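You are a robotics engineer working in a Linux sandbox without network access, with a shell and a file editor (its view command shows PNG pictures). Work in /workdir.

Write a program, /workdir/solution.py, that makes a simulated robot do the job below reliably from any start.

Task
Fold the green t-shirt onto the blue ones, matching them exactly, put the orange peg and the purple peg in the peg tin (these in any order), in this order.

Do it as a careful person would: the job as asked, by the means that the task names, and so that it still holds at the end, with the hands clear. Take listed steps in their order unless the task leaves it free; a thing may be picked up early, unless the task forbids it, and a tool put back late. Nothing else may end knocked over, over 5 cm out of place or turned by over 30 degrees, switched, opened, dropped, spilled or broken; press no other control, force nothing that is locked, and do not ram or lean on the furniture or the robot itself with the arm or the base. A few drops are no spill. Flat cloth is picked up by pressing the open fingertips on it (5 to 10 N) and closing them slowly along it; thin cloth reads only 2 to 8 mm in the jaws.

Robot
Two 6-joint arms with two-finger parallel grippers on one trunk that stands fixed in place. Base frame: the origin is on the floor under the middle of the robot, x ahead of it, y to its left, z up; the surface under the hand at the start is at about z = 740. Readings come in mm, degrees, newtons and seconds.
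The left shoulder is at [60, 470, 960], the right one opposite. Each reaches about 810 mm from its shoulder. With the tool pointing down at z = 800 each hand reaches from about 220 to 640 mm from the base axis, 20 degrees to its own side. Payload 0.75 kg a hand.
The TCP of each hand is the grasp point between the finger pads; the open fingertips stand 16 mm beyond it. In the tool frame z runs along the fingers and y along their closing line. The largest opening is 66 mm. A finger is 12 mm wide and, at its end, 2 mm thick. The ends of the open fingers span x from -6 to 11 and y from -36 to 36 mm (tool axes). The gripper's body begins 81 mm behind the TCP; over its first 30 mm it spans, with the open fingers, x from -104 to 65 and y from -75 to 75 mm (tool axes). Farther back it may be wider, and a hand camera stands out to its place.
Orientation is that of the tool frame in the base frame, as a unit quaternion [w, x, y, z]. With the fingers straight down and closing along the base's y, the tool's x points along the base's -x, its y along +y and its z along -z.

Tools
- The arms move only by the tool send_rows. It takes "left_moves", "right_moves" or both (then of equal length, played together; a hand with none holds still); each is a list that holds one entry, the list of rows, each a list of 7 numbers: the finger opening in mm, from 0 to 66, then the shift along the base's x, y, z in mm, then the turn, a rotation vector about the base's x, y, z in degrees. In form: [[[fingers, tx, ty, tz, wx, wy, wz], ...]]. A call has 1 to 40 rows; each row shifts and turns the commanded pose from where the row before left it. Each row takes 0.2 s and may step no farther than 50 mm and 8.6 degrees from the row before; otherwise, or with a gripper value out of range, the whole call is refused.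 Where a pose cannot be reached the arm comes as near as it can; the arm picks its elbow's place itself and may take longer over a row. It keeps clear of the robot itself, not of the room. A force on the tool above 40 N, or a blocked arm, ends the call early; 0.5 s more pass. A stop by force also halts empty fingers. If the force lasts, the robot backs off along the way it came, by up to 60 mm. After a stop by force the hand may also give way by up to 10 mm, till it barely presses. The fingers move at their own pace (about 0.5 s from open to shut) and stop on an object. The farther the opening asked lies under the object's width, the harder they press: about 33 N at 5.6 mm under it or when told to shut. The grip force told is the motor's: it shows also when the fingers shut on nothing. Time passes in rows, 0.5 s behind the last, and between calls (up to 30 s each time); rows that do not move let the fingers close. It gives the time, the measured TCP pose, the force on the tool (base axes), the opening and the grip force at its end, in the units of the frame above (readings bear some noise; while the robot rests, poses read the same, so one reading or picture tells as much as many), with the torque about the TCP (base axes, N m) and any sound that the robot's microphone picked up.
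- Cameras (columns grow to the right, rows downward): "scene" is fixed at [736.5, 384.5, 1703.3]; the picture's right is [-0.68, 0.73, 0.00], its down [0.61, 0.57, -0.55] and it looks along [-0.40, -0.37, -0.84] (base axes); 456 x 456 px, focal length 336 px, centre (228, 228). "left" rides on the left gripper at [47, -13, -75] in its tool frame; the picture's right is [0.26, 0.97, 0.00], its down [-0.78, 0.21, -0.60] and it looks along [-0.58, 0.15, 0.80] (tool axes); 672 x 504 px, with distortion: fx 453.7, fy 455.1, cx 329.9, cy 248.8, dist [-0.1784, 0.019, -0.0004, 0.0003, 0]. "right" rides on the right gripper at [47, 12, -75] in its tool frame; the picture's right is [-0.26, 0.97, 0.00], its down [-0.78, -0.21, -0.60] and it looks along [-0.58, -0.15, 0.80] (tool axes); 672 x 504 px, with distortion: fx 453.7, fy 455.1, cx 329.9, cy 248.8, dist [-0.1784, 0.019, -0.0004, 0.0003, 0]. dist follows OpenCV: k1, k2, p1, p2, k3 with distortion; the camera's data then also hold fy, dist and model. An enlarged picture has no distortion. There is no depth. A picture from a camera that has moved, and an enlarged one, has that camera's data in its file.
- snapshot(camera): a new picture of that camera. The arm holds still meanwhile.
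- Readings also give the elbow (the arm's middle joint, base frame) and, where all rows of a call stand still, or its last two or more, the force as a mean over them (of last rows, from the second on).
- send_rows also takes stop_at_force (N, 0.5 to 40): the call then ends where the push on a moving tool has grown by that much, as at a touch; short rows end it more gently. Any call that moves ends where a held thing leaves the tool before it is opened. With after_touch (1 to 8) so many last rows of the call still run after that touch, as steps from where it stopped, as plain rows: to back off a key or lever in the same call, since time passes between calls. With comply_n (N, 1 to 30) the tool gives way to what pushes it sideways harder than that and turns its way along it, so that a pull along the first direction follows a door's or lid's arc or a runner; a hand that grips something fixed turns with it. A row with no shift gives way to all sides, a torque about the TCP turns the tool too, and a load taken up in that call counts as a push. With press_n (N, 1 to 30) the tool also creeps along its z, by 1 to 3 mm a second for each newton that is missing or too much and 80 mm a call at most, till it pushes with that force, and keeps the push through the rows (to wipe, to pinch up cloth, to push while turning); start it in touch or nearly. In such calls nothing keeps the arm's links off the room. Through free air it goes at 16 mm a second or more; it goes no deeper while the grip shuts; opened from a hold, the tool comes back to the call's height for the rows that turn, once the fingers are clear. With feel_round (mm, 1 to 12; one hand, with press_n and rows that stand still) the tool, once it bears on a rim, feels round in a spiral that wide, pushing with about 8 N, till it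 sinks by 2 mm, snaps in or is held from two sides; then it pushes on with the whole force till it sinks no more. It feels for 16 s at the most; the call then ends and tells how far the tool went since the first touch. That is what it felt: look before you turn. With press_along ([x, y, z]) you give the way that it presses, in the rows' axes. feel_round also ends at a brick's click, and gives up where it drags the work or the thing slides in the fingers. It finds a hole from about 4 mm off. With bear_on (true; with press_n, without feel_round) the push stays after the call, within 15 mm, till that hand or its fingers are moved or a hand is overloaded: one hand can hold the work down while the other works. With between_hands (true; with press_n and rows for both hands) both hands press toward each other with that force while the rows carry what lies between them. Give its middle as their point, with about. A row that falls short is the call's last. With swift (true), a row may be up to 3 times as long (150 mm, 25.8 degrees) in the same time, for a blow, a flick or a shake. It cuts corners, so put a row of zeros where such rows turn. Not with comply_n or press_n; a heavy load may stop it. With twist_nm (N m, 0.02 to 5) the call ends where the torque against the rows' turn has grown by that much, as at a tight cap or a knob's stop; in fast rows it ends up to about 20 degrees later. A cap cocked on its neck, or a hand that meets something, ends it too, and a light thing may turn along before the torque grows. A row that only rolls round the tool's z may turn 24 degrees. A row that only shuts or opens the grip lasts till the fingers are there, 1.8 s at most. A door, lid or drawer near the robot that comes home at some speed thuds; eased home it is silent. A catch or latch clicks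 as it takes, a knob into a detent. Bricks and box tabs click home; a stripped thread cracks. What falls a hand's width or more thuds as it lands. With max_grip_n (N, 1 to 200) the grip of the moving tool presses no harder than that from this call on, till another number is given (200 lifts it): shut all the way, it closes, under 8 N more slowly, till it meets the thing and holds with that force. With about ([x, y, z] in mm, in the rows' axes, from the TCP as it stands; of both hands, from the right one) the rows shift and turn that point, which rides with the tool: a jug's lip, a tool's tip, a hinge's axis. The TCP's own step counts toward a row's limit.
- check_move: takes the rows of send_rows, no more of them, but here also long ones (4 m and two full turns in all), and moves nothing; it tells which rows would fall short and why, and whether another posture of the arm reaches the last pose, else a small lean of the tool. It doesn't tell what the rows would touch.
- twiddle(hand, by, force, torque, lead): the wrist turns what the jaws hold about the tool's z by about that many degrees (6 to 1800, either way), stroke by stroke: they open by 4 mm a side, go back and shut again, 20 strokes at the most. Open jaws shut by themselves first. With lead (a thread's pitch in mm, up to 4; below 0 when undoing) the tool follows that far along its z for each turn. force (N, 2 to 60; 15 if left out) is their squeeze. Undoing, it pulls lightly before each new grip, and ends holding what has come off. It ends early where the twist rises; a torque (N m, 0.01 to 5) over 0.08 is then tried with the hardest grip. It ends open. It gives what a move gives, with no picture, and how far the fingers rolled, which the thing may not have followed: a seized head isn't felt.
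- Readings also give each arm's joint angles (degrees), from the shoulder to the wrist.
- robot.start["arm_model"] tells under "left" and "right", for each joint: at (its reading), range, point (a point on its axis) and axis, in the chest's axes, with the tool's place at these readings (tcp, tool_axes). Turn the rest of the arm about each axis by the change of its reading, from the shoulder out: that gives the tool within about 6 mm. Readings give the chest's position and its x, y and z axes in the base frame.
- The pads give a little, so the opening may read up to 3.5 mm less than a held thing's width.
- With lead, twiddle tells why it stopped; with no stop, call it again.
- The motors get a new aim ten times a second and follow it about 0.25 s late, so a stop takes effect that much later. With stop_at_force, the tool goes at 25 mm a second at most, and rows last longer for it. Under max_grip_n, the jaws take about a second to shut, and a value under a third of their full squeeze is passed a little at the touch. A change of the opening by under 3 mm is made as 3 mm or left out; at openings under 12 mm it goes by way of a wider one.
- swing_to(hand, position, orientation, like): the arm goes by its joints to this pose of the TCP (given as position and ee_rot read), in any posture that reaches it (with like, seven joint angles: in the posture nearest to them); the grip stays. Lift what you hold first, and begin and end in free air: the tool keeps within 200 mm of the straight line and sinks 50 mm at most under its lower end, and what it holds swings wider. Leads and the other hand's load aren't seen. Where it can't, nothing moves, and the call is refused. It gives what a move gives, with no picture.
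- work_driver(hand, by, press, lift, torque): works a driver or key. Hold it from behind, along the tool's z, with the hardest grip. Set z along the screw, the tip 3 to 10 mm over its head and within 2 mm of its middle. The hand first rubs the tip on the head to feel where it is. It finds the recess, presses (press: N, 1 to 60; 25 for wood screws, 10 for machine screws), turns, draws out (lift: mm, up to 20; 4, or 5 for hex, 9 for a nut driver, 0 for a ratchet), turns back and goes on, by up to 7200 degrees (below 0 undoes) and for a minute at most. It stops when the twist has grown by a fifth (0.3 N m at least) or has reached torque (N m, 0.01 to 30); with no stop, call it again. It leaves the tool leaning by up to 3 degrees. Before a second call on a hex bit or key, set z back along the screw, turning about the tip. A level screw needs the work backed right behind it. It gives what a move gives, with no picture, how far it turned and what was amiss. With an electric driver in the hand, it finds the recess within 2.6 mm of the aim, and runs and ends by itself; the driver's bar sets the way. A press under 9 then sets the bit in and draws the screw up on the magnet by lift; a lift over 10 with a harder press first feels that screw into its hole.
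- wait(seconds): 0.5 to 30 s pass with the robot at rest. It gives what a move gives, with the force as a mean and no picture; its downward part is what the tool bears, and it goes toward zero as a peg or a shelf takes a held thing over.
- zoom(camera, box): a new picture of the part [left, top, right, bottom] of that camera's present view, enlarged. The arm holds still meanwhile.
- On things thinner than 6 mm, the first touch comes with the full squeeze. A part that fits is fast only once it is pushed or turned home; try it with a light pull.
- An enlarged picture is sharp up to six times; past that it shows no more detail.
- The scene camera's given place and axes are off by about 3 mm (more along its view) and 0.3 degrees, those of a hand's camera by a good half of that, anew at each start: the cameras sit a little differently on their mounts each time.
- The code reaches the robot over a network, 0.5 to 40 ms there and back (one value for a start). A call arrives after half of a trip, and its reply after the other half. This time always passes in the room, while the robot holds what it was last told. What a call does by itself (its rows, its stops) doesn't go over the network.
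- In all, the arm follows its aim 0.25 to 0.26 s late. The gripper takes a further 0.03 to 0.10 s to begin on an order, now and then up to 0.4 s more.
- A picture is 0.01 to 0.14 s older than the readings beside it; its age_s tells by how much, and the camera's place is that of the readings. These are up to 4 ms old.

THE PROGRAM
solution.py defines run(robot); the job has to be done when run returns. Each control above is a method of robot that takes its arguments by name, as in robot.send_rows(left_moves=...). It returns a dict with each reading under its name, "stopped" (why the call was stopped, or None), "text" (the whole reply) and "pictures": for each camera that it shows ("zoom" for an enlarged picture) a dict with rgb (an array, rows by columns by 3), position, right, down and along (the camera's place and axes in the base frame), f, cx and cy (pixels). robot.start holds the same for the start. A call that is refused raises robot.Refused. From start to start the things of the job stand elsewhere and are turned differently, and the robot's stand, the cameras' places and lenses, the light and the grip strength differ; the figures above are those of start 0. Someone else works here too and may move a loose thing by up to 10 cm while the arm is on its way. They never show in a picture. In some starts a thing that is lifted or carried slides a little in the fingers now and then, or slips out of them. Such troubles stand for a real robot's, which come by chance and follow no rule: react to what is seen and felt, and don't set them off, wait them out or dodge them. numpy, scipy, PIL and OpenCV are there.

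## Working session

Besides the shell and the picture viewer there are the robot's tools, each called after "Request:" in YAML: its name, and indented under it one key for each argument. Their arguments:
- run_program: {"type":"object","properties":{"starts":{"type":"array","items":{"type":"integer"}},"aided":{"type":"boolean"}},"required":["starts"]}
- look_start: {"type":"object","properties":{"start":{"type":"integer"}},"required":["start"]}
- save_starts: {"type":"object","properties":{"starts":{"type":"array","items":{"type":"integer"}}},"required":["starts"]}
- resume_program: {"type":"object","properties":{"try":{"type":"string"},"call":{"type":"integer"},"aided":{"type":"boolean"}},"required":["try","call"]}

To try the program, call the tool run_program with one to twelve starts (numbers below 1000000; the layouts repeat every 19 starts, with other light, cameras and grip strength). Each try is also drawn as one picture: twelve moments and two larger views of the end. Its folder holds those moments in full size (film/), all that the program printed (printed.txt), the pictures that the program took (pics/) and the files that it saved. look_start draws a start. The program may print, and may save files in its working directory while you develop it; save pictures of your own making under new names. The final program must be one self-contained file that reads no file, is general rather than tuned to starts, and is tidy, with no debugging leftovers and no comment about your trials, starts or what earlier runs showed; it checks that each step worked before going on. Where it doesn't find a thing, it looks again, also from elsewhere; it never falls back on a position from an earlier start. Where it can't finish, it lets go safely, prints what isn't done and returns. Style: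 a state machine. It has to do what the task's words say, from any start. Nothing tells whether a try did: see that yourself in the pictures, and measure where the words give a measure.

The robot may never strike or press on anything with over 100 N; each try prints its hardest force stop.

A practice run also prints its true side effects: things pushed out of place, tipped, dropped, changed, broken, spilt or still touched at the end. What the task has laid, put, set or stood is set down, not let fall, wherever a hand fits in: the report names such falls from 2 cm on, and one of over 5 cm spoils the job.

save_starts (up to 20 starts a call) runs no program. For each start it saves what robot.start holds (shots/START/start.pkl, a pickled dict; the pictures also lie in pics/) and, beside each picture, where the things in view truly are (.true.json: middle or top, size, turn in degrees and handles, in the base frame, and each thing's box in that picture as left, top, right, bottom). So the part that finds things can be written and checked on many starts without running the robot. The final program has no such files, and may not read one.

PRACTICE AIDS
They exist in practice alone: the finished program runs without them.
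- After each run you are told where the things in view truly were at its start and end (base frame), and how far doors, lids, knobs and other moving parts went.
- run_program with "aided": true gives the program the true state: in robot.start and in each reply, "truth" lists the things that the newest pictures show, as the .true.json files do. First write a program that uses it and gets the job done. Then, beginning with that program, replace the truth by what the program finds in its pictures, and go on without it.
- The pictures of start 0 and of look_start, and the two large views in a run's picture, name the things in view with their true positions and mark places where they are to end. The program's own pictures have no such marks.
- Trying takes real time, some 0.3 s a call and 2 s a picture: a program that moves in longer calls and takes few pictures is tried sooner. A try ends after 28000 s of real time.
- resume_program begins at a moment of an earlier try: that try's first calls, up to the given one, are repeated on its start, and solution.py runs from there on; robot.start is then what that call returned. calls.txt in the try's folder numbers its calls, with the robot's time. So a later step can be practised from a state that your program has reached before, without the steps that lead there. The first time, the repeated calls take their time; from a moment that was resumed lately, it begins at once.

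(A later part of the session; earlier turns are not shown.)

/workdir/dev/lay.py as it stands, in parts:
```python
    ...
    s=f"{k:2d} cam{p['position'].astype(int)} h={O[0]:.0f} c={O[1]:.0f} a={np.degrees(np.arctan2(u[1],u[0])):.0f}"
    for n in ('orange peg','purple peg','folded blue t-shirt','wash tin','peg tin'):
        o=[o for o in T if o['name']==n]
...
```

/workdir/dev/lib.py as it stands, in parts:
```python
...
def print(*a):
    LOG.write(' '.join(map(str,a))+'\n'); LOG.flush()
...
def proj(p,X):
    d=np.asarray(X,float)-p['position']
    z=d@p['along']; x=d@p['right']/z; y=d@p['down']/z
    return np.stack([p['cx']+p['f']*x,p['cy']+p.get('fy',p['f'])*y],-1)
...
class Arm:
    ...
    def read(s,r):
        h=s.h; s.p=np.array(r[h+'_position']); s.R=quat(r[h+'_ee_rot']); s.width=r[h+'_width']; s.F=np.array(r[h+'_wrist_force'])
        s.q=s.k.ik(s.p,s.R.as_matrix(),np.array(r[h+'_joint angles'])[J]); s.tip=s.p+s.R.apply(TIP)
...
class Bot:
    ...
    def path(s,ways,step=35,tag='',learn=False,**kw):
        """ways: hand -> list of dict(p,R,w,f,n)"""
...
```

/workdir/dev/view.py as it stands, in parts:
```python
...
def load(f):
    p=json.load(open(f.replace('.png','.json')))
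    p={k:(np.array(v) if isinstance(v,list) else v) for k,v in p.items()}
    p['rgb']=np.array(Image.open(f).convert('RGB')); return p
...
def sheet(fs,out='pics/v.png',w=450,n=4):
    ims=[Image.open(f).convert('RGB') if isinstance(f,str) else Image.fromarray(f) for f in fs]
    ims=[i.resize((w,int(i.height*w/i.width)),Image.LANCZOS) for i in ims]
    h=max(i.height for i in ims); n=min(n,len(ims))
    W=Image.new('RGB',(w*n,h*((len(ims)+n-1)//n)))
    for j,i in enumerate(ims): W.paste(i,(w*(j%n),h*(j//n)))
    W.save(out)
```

View /workdir/pics/v.png

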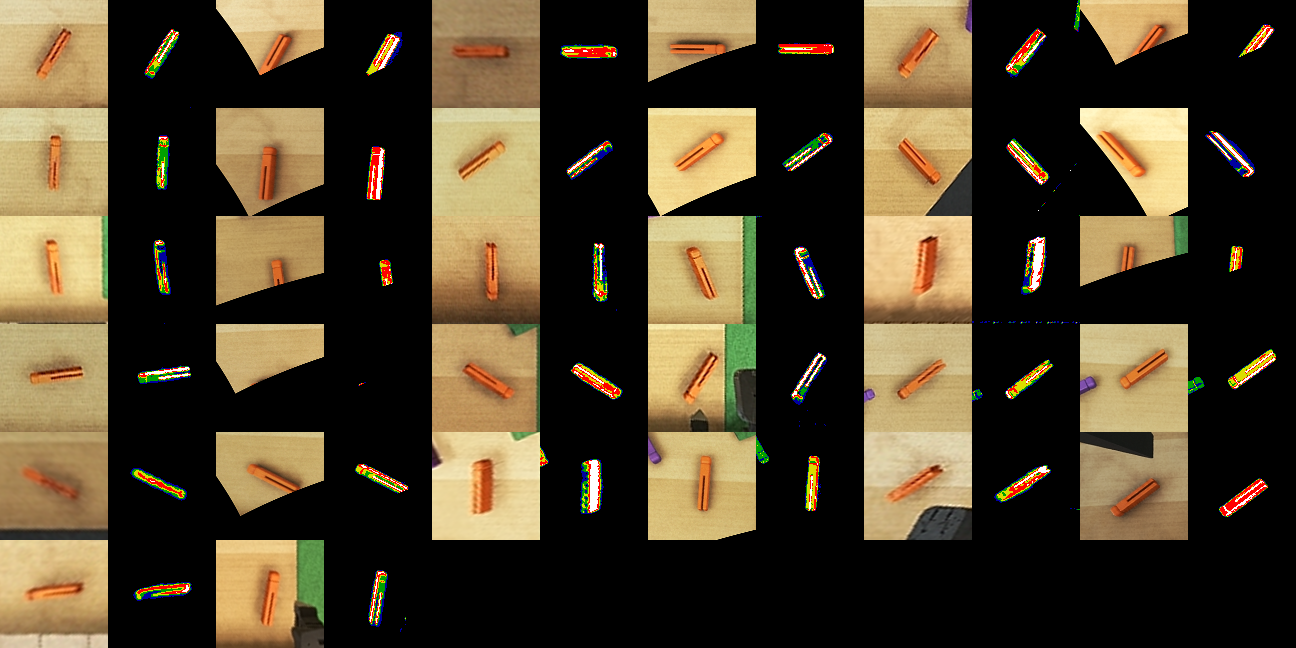

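```bash
cd /workdir; cat > dev/p1_base.py <<'E'
"""Fold the green t-shirt onto the pile of blue ones, then put both pegs in the tin.

Lengths are in mm and angles in degrees, in the robot's base frame unless said otherwise.
"""
from collections import Counter
from dataclasses import dataclass
from enum import Enum, auto

import cv2
import numpy as np
from scipy.optimize import least_squares
from scipy.spatial.transform import Rotation

TABLE = 740.0
UP = np.array([0.0, 0.0, 1.0])
SIDE = {"left": 1, "right": -1}


class Trouble(Exception):
    """The job cannot be carried on."""


# ---------------------------------------------------------------- geometry

def way(angle):
    """The level unit vector at this angle from the base's x."""
    return np.array([np.cos(np.radians(angle)), np.sin(np.radians(angle)), 0.0])


def bearing(vector):
    return float(np.degrees(np.arctan2(vector[1], vector[0])))


def wrap(angle, period=360):
    return (angle + period / 2) % period - period / 2


def spot(x, y, height=0.0):
    return np.array([x, y, TABLE + height])


def tilt(lean, toward):
    """The rotation that swings downward fingers by lean toward a direction."""
    return Rotation.from_rotvec(np.radians(lean) * way(toward - 90))


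def fingers_down(yaw=0.0, lean=0.0, toward=0.0):
    """Fingers pointing down and closing across the direction yaw, then leaned."""
    return tilt(lean, toward) * Rotation.from_euler("yz", [180, yaw], degrees=True)


@dataclass
class Frame:
    """A thing's own axes on the table: u along its yaw, v to the left of that."""
    x: float
    y: float
    yaw: float

    def at(self, u, v, height=0.0):
        return spot(self.x, self.y, height) + u * way(self.yaw) + v * way(self.yaw + 90)

    def axes(self):
        return np.array([way(self.yaw)[:2], way(self.yaw + 90)[:2]])

    def to_base(self, points):
        return np.asarray(points) @ self.axes() + (self.x, self.y)

    def to_own(self, points):
        return (np.asarray(points)[..., :2] - (self.x, self.y)) @ self.axes().T

    def shifted(self, by):
        return Frame(self.x + by[0], self.y + by[1], self.yaw)


def from_polygon(points, polygon):
    """For each point: its distance from the polygon's rim and that rim's direction."""
    sides = np.roll(polygon, -1, axis=0) - polygon
    offsets = points[:, None] - polygon
    lengths = np.linalg.norm(sides, axis=1) + 1e-9
    along = np.clip((offsets * sides).sum(-1) / lengths ** 2, 0, 1)
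    gaps = np.linalg.norm(offsets - along[..., None] * sides, axis=-1)
    return gaps.min(1), (sides / lengths[:, None])[gaps.argmin(1)]


def outside(point, polygon):
    """How far a point lies outside a polygon (below 0: inside)."""
    return -cv2.pointPolygonTest(np.float32(polygon), (float(point[0]), float(point[1])), True)


E
cat > dev/p2_see.py <<'E'
# ---------------------------------------------------------------- the things' shapes

SHIRT_LENGTH = 451.0
SHIRT_MIDDLE = 235.0
NECK = [(440, 65), (451, 54), (440, 35), (434, 12)]
OPEN_SIDE = [(0, 166.5), (264, 167), (247, 203), (337, 258), (346, 252), (409, 140)]
FOLDED_LENGTH, FOLDED_WIDTH = 229.0, 189.0
PILE = (FOLDED_LENGTH, FOLDED_WIDTH, 42.0)
TIN = (130.0, 85.0, 45.0)
PEG = (88.0, 17.0, 16.0)


def folded_side(start, near, far):
    """A side folded in: where it starts, and its half width there and at the shoulder."""
    return [(start, near), (440 - (far - 65) * 0.42, far)]


def shirt_shape(left, right):
    """The shirt's outline in its own frame: u from the hem to the collar."""
    return np.array(left + NECK + [(u, -v) for u, v in reversed(right + NECK)], float)


# ---------------------------------------------------------------- seeing

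def project(picture, points):
    """The pixels at which points show in a picture (far outside it if they don't)."""
    rays = np.asarray(points, float) - picture["position"]
    depth = np.maximum(rays @ picture["along"], 1e-3)
    x, y = rays @ picture["right"] / depth, rays @ picture["down"] / depth
    if picture.get("dist") is not None:
        k1, k2, p1, p2, k3 = picture["dist"]
        r2 = np.minimum(x * x + y * y, 1.6)
        gain = 1 + r2 * (k1 + r2 * (k2 + r2 * k3))
        x, y = (x * gain + 2 * p1 * x * y + p2 * (r2 + 2 * x * x),
                y * gain + 2 * p2 * x * y + p1 * (r2 + 2 * y * y))
    return np.stack([picture["cx"] + picture["f"] * x,
                     picture["cy"] + picture.get("fy", picture["f"]) * y], -1)


def around(point, reach):
    """A square region of the table: (least x, most x, least y, most y)."""
    return point[0] - reach, point[0] + reach, point[1] - reach, point[1] + reach


def grown(mask, by):
    return cv2.dilate(np.uint8(mask), np.ones((2 * by + 1, 2 * by + 1), np.uint8)) > 0


class TopView:
    """A picture redrawn from straight above, a pixel to the mm, and sorted by colour."""

    def __init__(self, picture, region, height):
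        self.eye = np.asarray(picture["position"], float)
        self.z = TABLE + height
        x, y = np.mgrid[region[0]:region[1], region[2]:region[3]]
        self.corner = np.array([region[0], region[2]])
        pixels = np.float32(project(picture, np.dstack([x, y, np.full(x.shape, self.z)])) - 0.5)
        size = np.array(picture["rgb"].shape[1::-1])
        seen = ((pixels > 1) & (pixels < size - 2)).all(-1)
        pixels = np.clip(pixels, 0, size - 1).astype(np.float32)
        self.rgb = cv2.remap(picture["rgb"], pixels, None, cv2.INTER_LINEAR)
        smooth = cv2.GaussianBlur(np.float32(self.rgb) / 255, (0, 0), 1.0)
        hue, depth, light = cv2.split(cv2.cvtColor(smooth, cv2.COLOR_RGB2HSV))
        hue = (hue + 25) % 360 - 25

        def tint(low, high, least_depth, least_light):
            return seen & (hue > low) & (hue < high) & (depth > least_depth) & (light > least_light)

        warm = tint(13, 66, 0.22, 0.16)
        redness = np.log((smooth[..., 0] + 0.02) / (smooth[..., 1] + 0.02))
        lit_wood = warm & (hue > 24)
        ruddy = redness > (np.median(redness[lit_wood]) if lit_wood.any() else 0.2) + 0.19
        self.colour = {
            "green": tint(72, 165, 0.25, 0.09),
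            "blue": tint(195, 240, 0.30, 0.14),
            "purple": tint(250, 335, 0.22, 0.12),
            "red": tint(-25, 14, 0.45, 0.12),
            "orange": tint(5, 36, 0.45, 0.2) & ruddy,
            "wood": warm,
        }

    def patches(self, colour, least_area):
        """The patches of a colour, holes filled, the largest first."""
        mask = cv2.morphologyEx(np.uint8(self.colour[colour]), cv2.MORPH_OPEN, np.ones((3, 3)))
        mask = cv2.morphologyEx(mask, cv2.MORPH_CLOSE, np.ones((5, 5)))
        rims = cv2.findContours(mask, cv2.RETR_EXTERNAL, cv2.CHAIN_APPROX_NONE)[0]
        rims = sorted((r for r in rims if cv2.contourArea(r) >= least_area),
                      key=cv2.contourArea, reverse=True)
        return [cv2.drawContours(np.zeros_like(mask), [r], -1, 1, -1) > 0 for r in rims]

    def points(self, mask):
        return np.argwhere(mask) + self.corner

    def rim(self, patch, grounds=("wood",)):
        """Points where a patch truly ends: not where the robot or the picture's edge cuts it."""
        ground = np.any([self.colour[g] for g in grounds], axis=0) & ~grown(patch, 2)
        ground = cv2.morphologyEx(np.uint8(ground), cv2.MORPH_OPEN, np.ones((3, 3)))
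        return self.points(patch & grown(~patch, 1) & grown(ground, 5))[::3].astype(float)

    def silhouette(self, frame, size, taper=0.0):
        """The outline that a box standing on the table has in this view."""
        signs = np.array([(1, 1), (1, -1), (-1, -1), (-1, 1)])
        corners = []
        for inset, height in ((taper, 0.0), (0.0, size[2])):
            level = frame.to_base(signs * (np.array(size[:2]) / 2 - inset))
            scale = (self.eye[2] - self.z) / (self.eye[2] - TABLE - height)
            corners.extend(self.eye[:2] + (level - self.eye[:2]) * scale)
        corners = np.array(corners)
        return corners[cv2.convexHull(np.float32(corners), returnPoints=False)[:, 0]]


@dataclass
class Fit:
    """An outline laid over rim points."""
    values: np.ndarray  # x, y, yaw and whatever else was left free
    share: float        # of the points that lie on the outline
    hold: float         # mm of rim that fix it in its loosest direction

    @property
    def frame(self):
        return Frame(*self.values[:3])


def fit_outline(points, outline, guesses, near=6.0):
    """Lay outline(*values) over the points, setting out from each guess."""
    if len(points) < 12:
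        return Fit(np.array(guesses[0], float), 0.0, 0.0)
    every = 1 + len(points) // 250
    points = points[::every]
    best = None
    for guess in guesses:
        values = np.array(guess, float)
        for scale in (4 * near, near / 2):
            def misses(v):
                return np.r_[from_polygon(points, outline(*v))[0], 0.02 * (v - guess)]
            result = least_squares(misses, values, loss="cauchy", f_scale=scale, max_nfev=30)
            values = result.x
        if best is None or result.cost < best.cost:
            best = result
    gaps, directions = from_polygon(points, outline(*best.x))
    on = directions[gaps < near]
    return Fit(best.x, len(on) / len(points), 3 * every * np.linalg.eigvalsh(on.T @ on)[0])


def see_box(view, colour, size, grounds=("wood",), taper=0.0):
    """The frame of a box-shaped thing of this colour and size, or None."""
    area, near = size[0] * size[1], min(7.0, size[1] / 4)
    for patch in view.patches(colour, area / 4)[:4]:
        points = view.points(patch)
        if len(points) > 3.2 * area:
            continue
        middle = points.mean(0)
        yaw = bearing(np.linalg.eigh(np.cov(points.T))[1][:, 1])
        turns = (0,) if size[0] > 2 * size[1] else (0, 45, 90, 135)
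        guesses = [(*(middle + d * way(yaw + turn)[:2]), yaw + turn)
                   for turn in turns for d in (-20, 20)]
        fit = fit_outline(view.rim(patch, grounds),
                          lambda *v: view.silhouette(Frame(*v), size, taper), guesses, near)
        if fit.share > 0.65 and fit.hold > size[1] / 4:
            return Frame(*fit.values[:2], wrap(fit.values[2], 180))
    return None


def see_peg(view, colour):
    return see_box(view, colour, PEG, grounds=("wood", "green", "blue"))


def see_pile(view):
    return see_box(view, "blue", PILE)


def see_tin(view):
    return see_box(view, "red", TIN, taper=2.0)


def shirt_rim(view):
    patches = view.patches("green", 1500)
    return view.rim(np.any(patches, axis=0), ("wood", "blue")) if patches else np.zeros((0, 2))


def see_open_shirt(view):
    """The frame of the shirt while it lies open, or None."""
    points = shirt_rim(view)
    if len(points) < 100:
        return None
    shape = shirt_shape(OPEN_SIDE, OPEN_SIDE)
    middle = (points.min(0) + points.max(0)) / 2
    guesses = [(*(middle - SHIRT_MIDDLE * way(yaw)[:2]), yaw) for yaw in (-20, 0, 20)]
    fit = fit_outline(points, lambda *v: Frame(*v).to_base(shape), guesses)
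    return fit.frame if fit.share > 0.6 and fit.hold > 100 else None


@dataclass
class Shirt:
    """The shirt as it lies: its frame and the outline of each side."""
    frame: Frame
    sides: dict

    def outline(self):
        return self.frame.to_base(shirt_shape(self.sides["left"], self.sides["right"]))

    def edge(self, hand, u):
        """The v of a folded side's edge at u."""
        return SIDE[hand] * float(np.interp(u, *zip(*self.sides[hand])))

    def centre(self, u):
        return (self.edge("left", u) + self.edge("right", u)) / 2

    def width(self, u):
        return self.edge("left", u) - self.edge("right", u)

    @property
    def start(self):
        return self.sides["left"][0][0]


def see_folded(view, guess, folded, halved=False):
    """The shirt with these sides folded in (and its hem up), and how well that outline fits."""
    def build(x, y, yaw, start, *widths):
        sides = {hand: OPEN_SIDE for hand in SIDE}
        for i, hand in enumerate(folded):
            sides[hand] = folded_side(start if halved else 0.0, *widths[2 * i:2 * i + 2])
        return Shirt(Frame(x, y, yaw), sides)

    rest = [SHIRT_LENGTH - FOLDED_LENGTH] + [FOLDED_WIDTH / 2] * 2 * len(folded)
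    guesses = [(guess.x + dx, guess.y + dy, guess.yaw, *rest)
               for dx, dy in ((0, 0), (20, 20), (20, -20))]
    fit = fit_outline(shirt_rim(view), lambda *v: build(*v).outline(), guesses, near=8.0)
    return build(*fit.values), fit


def see_shift(view, outline):
    """How far the cloth's edge in a close view lies from where its outline was thought to be."""
    fit = fit_outline(shirt_rim(view), lambda x, y: outline + (x, y), [(0.0, 0.0)])
    return fit.values if fit.share > 0.5 and np.linalg.norm(fit.values) < 40 else None


E
cat > /tmp/t.py <<'E'
import sys,json,time,pickle
exec(open('/workdir/dev/p1_base.py').read()+open('/workdir/dev/p2_see.py').read())
np.set_printoptions(precision=0,suppress=True,linewidth=200)
def err(f,x,y,a,per=180): return 'None' if f is None else f'({f.x-x:.0f},{f.y-y:.0f},{wrap(f.yaw-a,per):.0f})'
for k in range(19):
    p=pickle.load(open(f'/workdir/shots/{k}/start.pkl','rb'))['pictures']['scene']
    T=json.load(open(f'/workdir/shots/{k}/pics/000_scene.true.json'))['things']; t=time.time()
    g=[o for o in T if o['name']=='green t-shirt'][0]; c=np.array(g['own_corners'])[:,:2]; O=(c[0]+c[1])/2
    s=f"{k:2d} shirt"+err(see_open_shirt(TopView(p,(150,750,-500,350),3)),*O,bearing(np.array(g['neck'][:2])-O))
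    v=TopView(p,(140,700,-100,560),8)
    for n in ('orange','purple'):
        o=[o for o in T if o['name']==n+' peg'][0]; s+=' '+n+err(see_peg(v,n),*o['centre'][:2],o['yaw'])
    o=max([o for o in T if o['name']=='folded blue t-shirt'],key=lambda o:o['centre'][2]); s+=' pile'+err(see_pile(TopView(p,(120,600,-760,-200),30)),*o['centre'][:2],o['yaw']+90)
    o=[o for o in T if o['name']=='wash tin'][0]; s+=' tin'+err(see_tin(TopView(p,(350,800,-700,-150),30)),*o['top'][:2],o['yaw'])
    print(s,'%.1fs'%(time.time()-t))
E
python3 /tmp/t.py
```

```text
 0 shirt(-1,5,-0) orange(2,1,-1) purpleNone pileNone tin(0,4,-4) 0.5s
 1 shirt(-1,6,-0) orange(5,11,0) purple(8,17,-6) pile(-0,39,89) tin(2,9,0) 0.4s
 2 shirt(-1,3,-1) orange(3,2,1) purple(4,1,5) pileNone tin(0,3,-4) 0.4s
 3 shirt(-1,0,-0) orange(2,-1,-0) purple(-7,-1,5) pile(-5,-40,90) tin(-1,0,-5) 0.4s
 4 shirt(3,10,-0) orange(5,7,-2) purpleNone pileNone tin(4,8,0) 0.5s
 5 shirt(1,1,-1) orange(0,-2,1) purple(-4,2,-8) pile(-31,-13,-2) tin(1,-3,7) 0.4s
 6 shirt(4,3,0) orange(6,2,1) purple(2,-5,-9) pileNone tin(8,5,-8) 0.4s
 7 shirt(-4,-8,-0) orangeNone purpleNone pileNone tin(-5,-10,4) 0.4s
 8 shirt(-5,3,-0) orange(-3,3,1) purpleNone pile(-27,-15,-2) tin(-3,2,-1) 0.5s
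 9 shirt(5,-7,0) orange(10,-15,-4) purpleNone pile(-21,-17,3) tin(6,-3,2) 0.4s
10 shirt(0,0,-1) orange(6,-2,0) purpleNone pileNone tin(-1,-3,-0) 0.4s
11 shirt(-7,-2,-0) orange(-5,-4,1) purple(-6,-6,4) pile(-19,-43,89) tin(-5,-9,-1) 0.4s
12 shirt(-1,5,-0) orange(1,4,1) purpleNone pile(-27,-10,-2) tin(-1,4,-4) 0.3s
13 shirt(-2,-5,0) orange(-3,-2,-0) purple(-1,-7,1) pileNone tinNone 0.4s
14 shirt(3,7,-0) orange(5,5,2) purple(12,16,-6) pileNone tin(1,5,-1) 0.4s
15 shirt(0,6,0) orange(3,1,-1) purple(-7,18,-0) pileNone tin(1,7,1) 0.4s
16 shirt(2,6,-0) orange(5,3,-1) purpleNone pileNone tin(2,1,-0) 0.4s
17 shirt(3,0,1) orange(6,-2,1) purple(2,11,2) pileNone tin(6,3,1) 0.4s
18 shirt(-6,2,-0) orange(-6,1,1) purple(1,4,-5) pileNone tin(-1,5,-3) 0.3s
```

```bash
cd /workdir; cat > dev/vv.py <<'E'
import sys,json,time,pickle
exec(open('/workdir/dev/p1_base.py').read()+open('/workdir/dev/p2_see.py').read())
sys.path.insert(0,'/workdir/dev'); from view import sheet, load
np.set_printoptions(precision=0,suppress=True,linewidth=200)
COL=dict(wood=(120,100,60),green=(0,200,0),blue=(0,80,255),purple=(200,0,255),red=(255,0,0),orange=(255,160,0))
def show(v,polys=(),pts=None):
    c=np.zeros_like(v.rgb); im=v.rgb.copy()
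    for n,k in COL.items(): c[v.colour[n]]=k
    for P,k in zip(polys,((255,255,255),(255,0,255))): cv2.polylines(im,[np.int32((P-v.corner)[:,::-1])],True,k,1)
    if pts is not None and len(pts): q=np.int32(pts-v.corner); c[q[:,0],q[:,1]]=255
    return np.hstack([im[::-1,::-1],c[::-1,::-1]])
E
cat > /tmp/t2.py <<'E'
exec(open('/workdir/dev/vv.py').read())
fs=[]
for k in (0,1,2,5,8,9,12,14,16):
    p=pickle.load(open(f'/workdir/shots/{k}/start.pkl','rb'))['pictures']['scene']
    T=json.load(open(f'/workdir/shots/{k}/pics/000_scene.true.json'))['things']
    o=max([o for o in T if o['name']=='folded blue t-shirt'],key=lambda o:o['centre'][2]); v=TopView(p,around(o['centre'],170),30)
    P=v.patches('blue',500); fs.append(show(v,[v.silhouette(Frame(*o['centre'][:2],o['yaw']+90),PILE)],v.rim(P[0]) if P else None))
    o=[o for o in T if o['name']=='purple peg'][0]; v=TopView(p,around(o['centre'],70),8)
    P=v.patches('purple',100); fs.append(show(v,[v.silhouette(Frame(*o['centre'][:2],o['yaw']),PEG)],v.rim(P[0]) if P else None))
sheet(fs[::2]+fs[1::2][:6],w=460,n=3)
E
python3 /tmp/t2.py
```

```text
(no output)
```

View /workdir/pics/v.png

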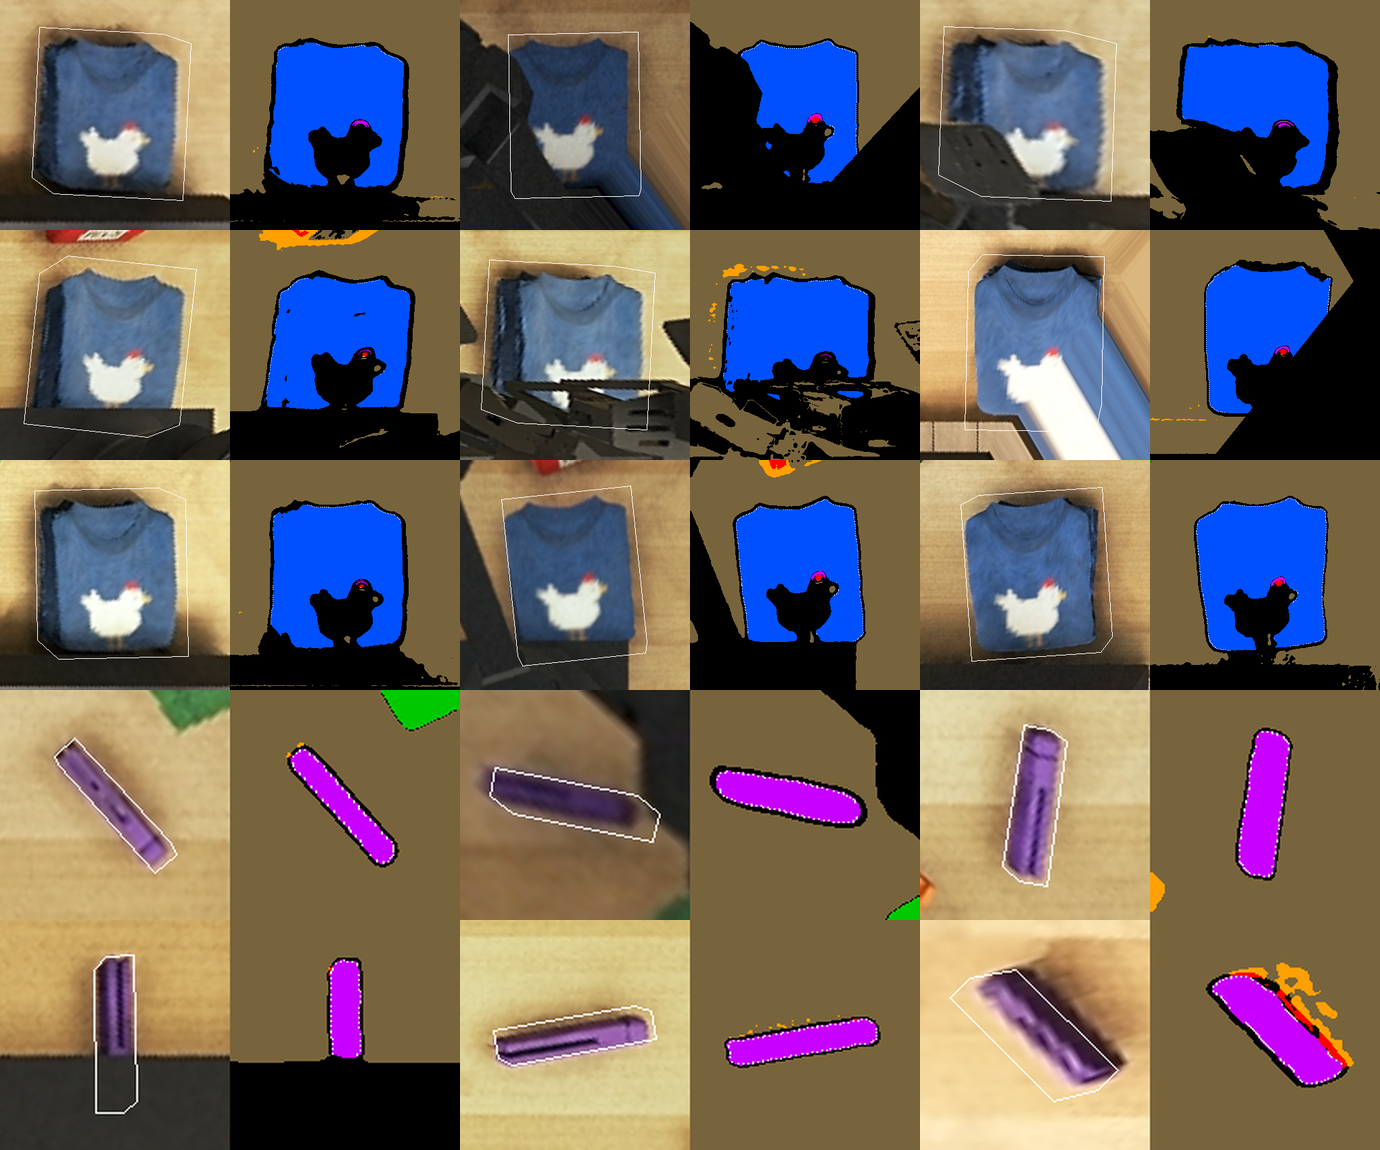

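```bash
cd /workdir; cat > /tmp/t2.py <<'E'
exec(open('/workdir/dev/vv.py').read())
fs=[]
for k in range(19):
    s=pickle.load(open(f'/workdir/shots/{k}/start.pkl','rb'))['pictures']
    T=json.load(open(f'/workdir/shots/{k}/pics/000_scene.true.json'))['things']
    o=max([o for o in T if o['name']=='folded blue t-shirt'],key=lambda o:o['centre'][2]); f=Frame(*o['centre'][:2],o['yaw']+90)
    if k not in (0,12,9,15,17,14,16,11): continue
    v=TopView(s['scene'],around(o['centre'],170),36)
    M=cv2.getRotationMatrix2D((170,170),-f.yaw,1); im=cv2.warpAffine(v.rgb,M,(340,340))[::-1,::-1].copy()
    im[10::20,::4]=255; im[::4,10::20]=255; cv2.rectangle(im,(170-94,170-114),(170+94,170+114),(255,0,0)); fs.append(im)
sheet(fs,w=340,n=4)
E
python3 /tmp/t2.py
```

```text
(no output)
```

View /workdir/pics/v.png

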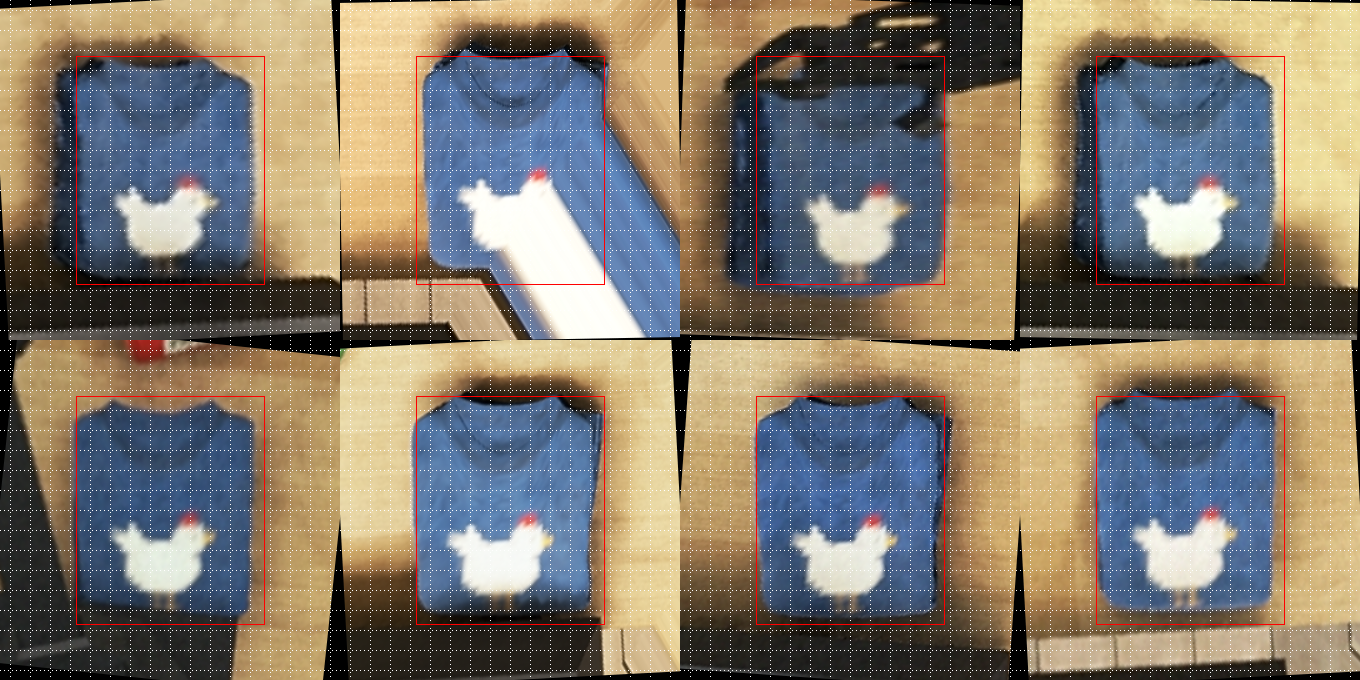

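```bash
cd /workdir; python3 - <<'E'
s=open('dev/p1_base.py').read()
a=s.index('def from_polygon'); b=s.index('def outside')
s=s[:a]+'''def from_polygon(points, polygon):
    """For each point: how far it lies outside a clockwise polygon, and the nearest side's way."""
    sides = np.roll(polygon, -1, axis=0) - polygon
    lengths = np.linalg.norm(sides, axis=1) + 1e-9
    ways = sides / lengths[:, None]
    offsets = np.asarray(points, float)[:, None, :2] - polygon
    along = np.clip((offsets * ways).sum(-1), 0, lengths)
    gaps = np.linalg.norm(offsets - along[..., None] * ways, axis=-1)
    across = ways[:, 0] * offsets[..., 1] - ways[:, 1] * offsets[..., 0]
    nearest = (gaps - 1e-6 * np.abs(across)).argmin(1)
    each = np.arange(len(offsets))
    return np.copysign(gaps[each, nearest], across[each, nearest]), ways[nearest]


'''
open('dev/p1_base.py','w').write(s)
s=open('dev/p2_see.py').read()
a=s.index('PILE = '); b=s.index('def folded_side')
s=s[:a]+'''

def mirrored(left, right=None):
    """A clockwise outline from its left half, listed from back to front."""
    return np.array(left + [(u, -v) for u, v in reversed(right or left)], float)


@dataclass
class Solid:
    """A thing whose outline, in its own frame, stands between two heights."""
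    outline: np.ndarray
    low: float
    high: float
    grounds: tuple = ("wood",)

    @property
    def size(self):
        return np.ptp(self.outline, axis=0)


PILE = Solid(mirrored([(-110, 72), (-98, 85), (86, 88), (99, 62), (110, 50), (101, 22)]), 7, 36)
TIN = Solid(mirrored([(-64, 35), (-57, 42), (57, 42), (64, 35)]), 4, 45)
PEG = Solid(mirrored([(-43, 7.5), (43, 7.5)]), 3, 13, ("wood", "green", "blue"))


'''+s[b:]
s=s.replace("return np.array(left + NECK + [(u, -v) for u, v in reversed(right + NECK)], float)","return mirrored(left + NECK, right + NECK)")
a=s.index('    def silhouette'); b=s.index('@dataclass\nclass Fit')
s=s[:a]+'''    def silhouette(self, solid, frame):
        """The outline that a solid has in this view: each side from its foot or from its top."""
        corners = frame.to_base(solid.outline)
        ends = np.stack([corners, np.roll(corners, -1, axis=0)], 1) - self.eye[:2]
        (ax, ay), (bx, by) = ends.transpose(1, 2, 0)
        height = np.where(ay * bx > ax * by, solid.high, solid.low)
        scale = (self.eye[2] - self.z) / (self.eye[2] - TABLE - height)
        return (self.eye[:2] + ends * scale[:, None, None]).reshape(-1, 2)


'''+s[b:]
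a=s.index('def fit_outline'); b=s.index('def shirt_rim')
s=s[:a]+'''def fit_outline(points, outline, guesses, near=6.0):
    """Lay outline(*values) over the points from each guess; all its sides may shrink a little."""
    if len(points) < 12:
        return Fit(np.array(guesses[0], float), 0.0, 0.0)
    every = 1 + len(points) // 250
    points = points[::every]

    def misses(values, guess):
        gaps = from_polygon(points, outline(*values[:-1]))[0] - values[-1]
        return np.r_[gaps, 0.02 * (values[:-1] - guess), [0.15 * values[-1]] * 100]

    results = []
    for guess in guesses:
        values = np.r_[guess, 0.0]
        for scale in (4 * near, near / 2):
            result = least_squares(misses, values, loss="cauchy", f_scale=scale,
                                   max_nfev=30, args=(guess,))
            values = result.x
        results.append(result)
    best = min(results, key=lambda result: result.cost).x
    gaps, ways = from_polygon(points, outline(*best[:-1]))
    on = ways[np.abs(gaps - best[-1]) < near]
    return Fit(best[:-1], len(on) / len(points), 3 * every * np.linalg.eigvalsh(on.T @ on)[0])


def see_solid(view, colour, solid, yaws=None):
    """The frame of a solid of this colour, or None. Without yaws it may lie any way."""
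    length, width = solid.size
    for patch in view.patches(colour, length * width / 4)[:4]:
        points = view.points(patch)
        if len(points) > 3.5 * length * width:
            continue
        axis = bearing(np.linalg.eigh(np.cov(points.T))[1][:, 1])
        guesses = [(*(points.mean(0) + shift * way(yaw)[:2]), yaw)
                   for yaw in yaws or (axis, axis + 45, axis + 90, axis + 135) for shift in (-20, 20)]
        fit = fit_outline(view.rim(patch, solid.grounds),
                          lambda *v: view.silhouette(solid, Frame(*v)), guesses, min(7, width / 3.5))
        if fit.share > 0.6 and fit.hold > width / 4:
            return Frame(*fit.values[:2], wrap(fit.values[2], 180))
    return None


def see_peg(view, colour):
    return see_solid(view, colour, PEG)


def see_pile(view):
    return see_solid(view, "blue", PILE, yaws=(-15, 15))


def see_tin(view):
    return see_solid(view, "red", TIN)


'''+s[b:]
s=s.replace("warm = tint(13, 66, 0.22, 0.16)","warm = tint(13, 66, 0.22, 0.42) | tint(13, 66, 0.36, 0.16)")
open('dev/p2_see.py','w').write(s)
E
python3 /tmp/t.py
```

```text
 0 shirt(-1,4,-0) orange(1,1,-1) purple(-1,1,-0) pileNone tin(-0,5,-0) 0.6s
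 1 shirt(1,8,-0) orange(5,9,-0) purple(4,5,0) pile(-4,11,0) tin(3,9,-0) 0.6s
 2 shirt(-1,3,-0) orange(2,2,0) purple(0,0,1) pileNone tin(-0,3,-1) 0.5s
 3 shirt(-1,-0,-0) orange(2,-1,-0) purple(-3,-1,1) pileNone tin(-1,-0,-1) 0.6s
 4 shirt(3,11,-0) orange(6,8,0) purple(3,7,0) pileNone tin(4,15,0) 0.5s
 5 shirt(2,2,-1) orange(1,-2,1) purple(-0,-1,-0) pileNone tin(-0,-2,1) 0.6s
 6 shirt(5,3,0) orange(5,2,0) purple(3,0,-0) pileNone tin(6,9,1) 0.4s
 7 shirt(-4,-8,-0) orangeNone purple(-3,-9,-1) pileNone tin(-4,-10,-0) 0.5s
 8 shirt(-6,3,-0) orange(-4,2,1) purple(-5,1,-0) pileNone tin(-4,3,-0) 0.6s
 9 shirt(6,-8,0) orange(8,-13,-2) purple(3,-9,-0) pileNone tin(5,-3,1) 0.6s
10 shirt(1,0,-0) orange(6,-2,-0) purple(3,-5,-0) pileNone tin(-0,-1,-1) 0.5s
11 shirt(-7,-2,-0) orange(-5,-4,0) purple(-5,-4,-1) pileNone tin(-6,-7,-1) 0.5s
12 shirt(-1,4,-0) orange(1,4,1) purple(-0,2,-0) pileNone tin(-1,3,-0) 0.6s
13 shirt(-2,-5,0) orange(-2,-4,-0) purple(-2,-4,-1) pileNone tin(2,-9,-0) 0.5s
14 shirt(4,5,0) orange(4,5,-0) purple(3,4,-1) pile(-5,6,-1) tin(3,5,0) 0.6s
15 shirt(0,6,0) orange(0,5,0) purple(-1,12,0) pile(-3,10,-2) tin(1,7,0) 0.7s
16 shirt(2,5,-0) orange(4,6,-1) purple(5,5,-1) pile(-2,7,-3) tin(2,1,-0) 0.6s
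17 shirt(4,0,0) orange(6,-0,1) purple(3,2,2) pile(-0,5,-0) tin(5,3,0) 0.6s
18 shirt(-5,2,-0) orange(-6,1,1) purple(-5,2,0) pileNone tin(-2,3,-0) 0.5s
```

```bash
cd /workdir; sed -i 's/grown(ground, 5))/grown(ground, 8))/' dev/p2_see.py; cat > /tmp/t2.py <<'E'
exec(open('/workdir/dev/vv.py').read())
fs=[]
for k in (0,4,5,6,9,11,12,13,18):
    p=pickle.load(open(f'/workdir/shots/{k}/start.pkl','rb'))['pictures']['scene']
    T=json.load(open(f'/workdir/shots/{k}/pics/000_scene.true.json'))['things']
    o=max([o for o in T if o['name']=='folded blue t-shirt'],key=lambda o:o['centre'][2]); v=TopView(p,around(o['centre'],150),30)
    P=v.patches('blue',500); pts=v.rim(P[0]); g=(*o['centre'][:2],o['yaw']+90)
    fit=fit_outline(pts,lambda *a:v.silhouette(PILE,Frame(*a)),[g],7); print(k,fit.values-g,'%.2f %.0f'%(fit.share,fit.hold))
    fs.append(show(v,[v.silhouette(PILE,fit.frame)],pts))
sheet(fs,w=440,n=3)
E
python3 /tmp/t2.py
```

```text
0 [-4.  4. -1.] 1.00 82
4 [ 2. 16. -4.] 0.96 115
5 [-9.  1. -1.] 0.92 204
6 [ 7.  9. -3.] 0.89 148
9 [ 4. -3.  1.] 0.79 49
11 [-9. -5. -2.] 0.89 135
12 [-8.  4. -2.] 0.92 152
13 [-10.  -6.  -1.] 0.91 47
18 [-24. -10.   5.] 0.93 59
```

View /workdir/pics/v.png

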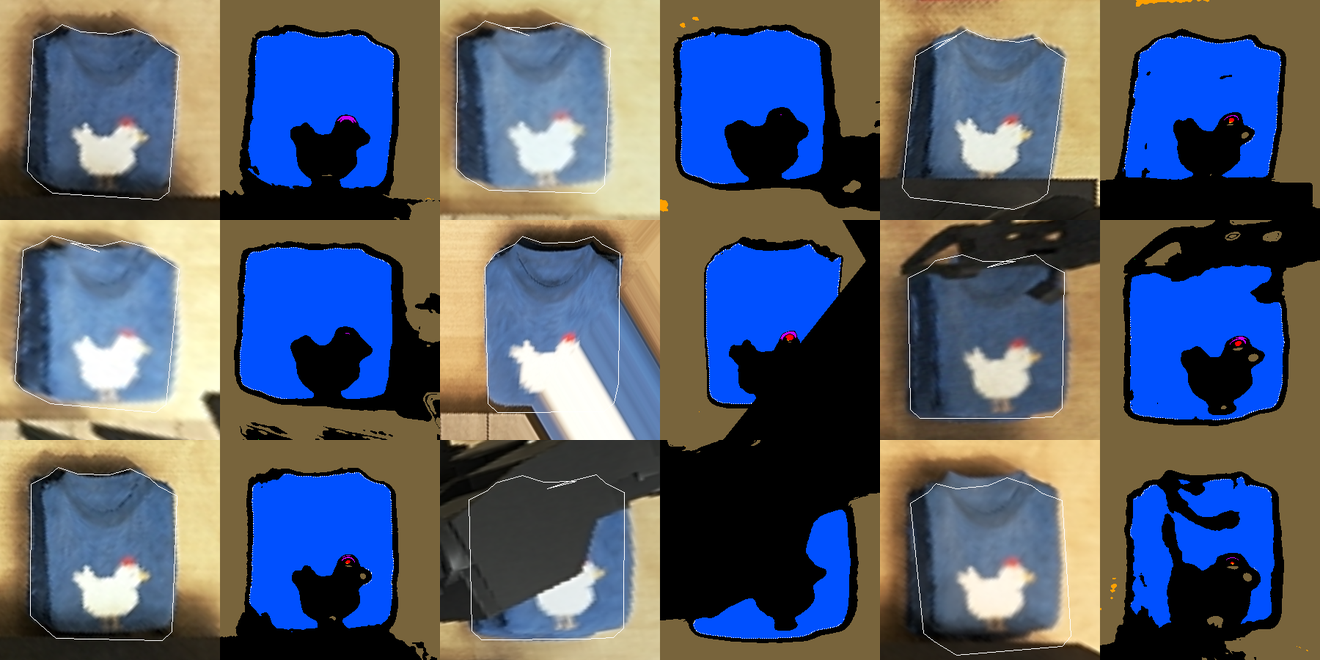

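```bash
cd /workdir; python3 - <<'E'
s=open('dev/p2_see.py').read()
a=s.index('        ground = np.any'); b=s.index('    def silhouette')
s=s[:a]+'''        ground = np.any([self.colour[g] for g in grounds], axis=0) & ~patch
        ground = cv2.morphologyEx(np.uint8(ground), cv2.MORPH_OPEN, np.ones((4, 4))) > 0
        to_patch, to_ground = distance_to(patch), distance_to(ground)
        own = to_patch <= to_ground
        return self.points(own & (distance_to(~own) < 1.2) & (to_ground < 7))[::3].astype(float)

'''+s[b:]
a=s.index('def grown'); b=s.index('class TopView')
s=s[:a]+'''def distance_to(mask):
    return cv2.distanceTransform(np.uint8(~mask), cv2.DIST_L2, 3)


'''+s[b:]
s=s.replace('tint(195, 240, 0.30, 0.14)','tint(195, 240, 0.24, 0.07)')
open('dev/p2_see.py','w').write(s)
E
python3 /tmp/t.py; python3 - <<'E'
exec(open('/workdir/dev/vv.py').read())
out=[]
for k in range(19):
    p=pickle.load(open(f'/workdir/shots/{k}/start.pkl','rb'))['pictures']['scene']
    v=TopView(p,(0,150,-250,250),100); c=np.median(v.rgb.reshape(-1,3),0); out.append((k,c.astype(int).tolist(),round(v.colour['blue'].mean(),2),round(v.colour['wood'].mean(),2)))
print(out)
E
```

```text
 0 shirt(-1,3,-0) orange(1,1,-1) purple(-1,1,-1) pile(-6,5,-2) tin(0,5,-1) 0.6s
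 1 shirt(2,8,0) orange(5,9,-0) purple(5,9,-0) pile(-3,11,0) tin(3,10,-1) 0.6s
 2 shirt(-0,2,0) orange(3,2,1) purple(1,1,0) pile(-9,2,0) tin(-0,3,-1) 0.6s
 3 shirt(-0,-1,-0) orange(1,0,-0) purple(-3,-0,1) pile(-6,-0,-2) tin(-1,0,-1) 0.6s
 4 shirt(3,11,-0) orange(6,8,0) purple(3,8,1) pile(4,16,-3) tin(4,15,0) 0.6s
 5 shirt(3,2,-1) orange(0,-2,1) purple(0,-0,-1) pile(-9,2,-0) tin(-0,-1,1) 0.7s
 6 shirt(5,3,0) orange(6,2,1) purple(4,0,-1) pile(9,9,-3) tin(7,9,1) 0.6s
 7 shirt(-3,-8,0) orangeNone purple(-2,-9,-1) pile(-14,-10,-3) tin(-4,-9,0) 0.5s
 8 shirt(-5,1,0) orange(-3,3,1) purple(-4,2,-0) pile(-13,1,-0) tin(-3,3,-1) 0.6s
 9 shirt(6,-9,0) orange(8,-13,-2) purple(4,-8,-0) pile(6,1,0) tin(5,-3,1) 0.6s
10 shirt(2,0,-0) orange(7,-1,-0) purple(3,-5,-0) pile(-5,3,-3) tin(0,-0,-1) 0.6s
11 shirt(-6,-1,-0) orange(-4,-3,1) purple(-5,-3,-0) pile(-11,-5,-2) tin(-6,-6,-1) 0.6s
12 shirt(-1,4,-0) orange(1,4,1) purple(0,3,-1) pile(-9,5,-2) tin(-1,4,-0) 0.6s
13 shirt(-2,-5,0) orange(-2,-3,-0) purple(-2,-3,-1) pile(-3,-11,-0) tin(3,-9,-0) 0.6s
14 shirt(4,5,0) orange(5,6,-0) purple(5,6,-1) pile(-4,7,-1) tin(4,5,1) 0.6s
15 shirt(1,7,-0) orange(2,5,1) purple(-1,12,1) pile(0,12,-0) tin(1,7,0) 0.7s
16 shirt(3,6,-0) orange(5,6,-1) purple(5,6,-2) pile(-1,7,-1) tin(3,1,-0) 0.6s
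17 shirt(5,1,0) orange(6,0,1) purple(3,4,2) pile(7,6,2) tin(6,4,0) 0.5s
18 shirt(-4,2,-0) orange(-5,2,1) purple(-5,2,0) pile(-10,1,-1) tin(-1,4,-0) 0.6s
[(0, [86, 81, 75], np.float64(0.0), np.float64(0.0)), (1, [40, 41, 42], np.float64(0.0), np.float64(0.0)), (2, [85, 84, 84], np.float64(0.0), np.float64(0.0)), (3, [74, 74, 71], np.float64(0.0), np.float64(0.0)), (4, [93, 87, 78], np.float64(0.0), np.float64(0.01)), (5, [54, 52, 47], np.float64(0.0), np.float64(0.0)), (6, [92, 93, 88], np.float64(0.0), np.float64(0.0)), (7, [86, 80, 75], np.float64(0.0), np.float64(0.0)), (8, [113, 109, 96], np.float64(0.0), np.float64(0.0)), (9, [107, 101, 96], np.float64(0.0), np.float64(0.01)), (10, [80, 80, 77], np.float64(0.0), np.float64(0.0)), (11, [63, 60, 55], np.float64(0.0), np.float64(0.0)), (12, [99, 96, 86], np.float64(0.0), np.float64(0.0)), (13, [73, 76, 76], np.float64(0.0), np.float64(0.0)), (14, [45, 47, 46], np.float64(0.0), np.float64(0.0)), (15, [160, 151, 139], np.float64(0.0), np.float64(0.0)), (16, [89, 92, 96], np.float64(0.0), np.float64(0.0)), (17, [98, 95, 90], np.float64(0.0), np.float64(0.0)), (18, [93, 81, 69], np.float64(0.0), np.float64(0.46))]
```

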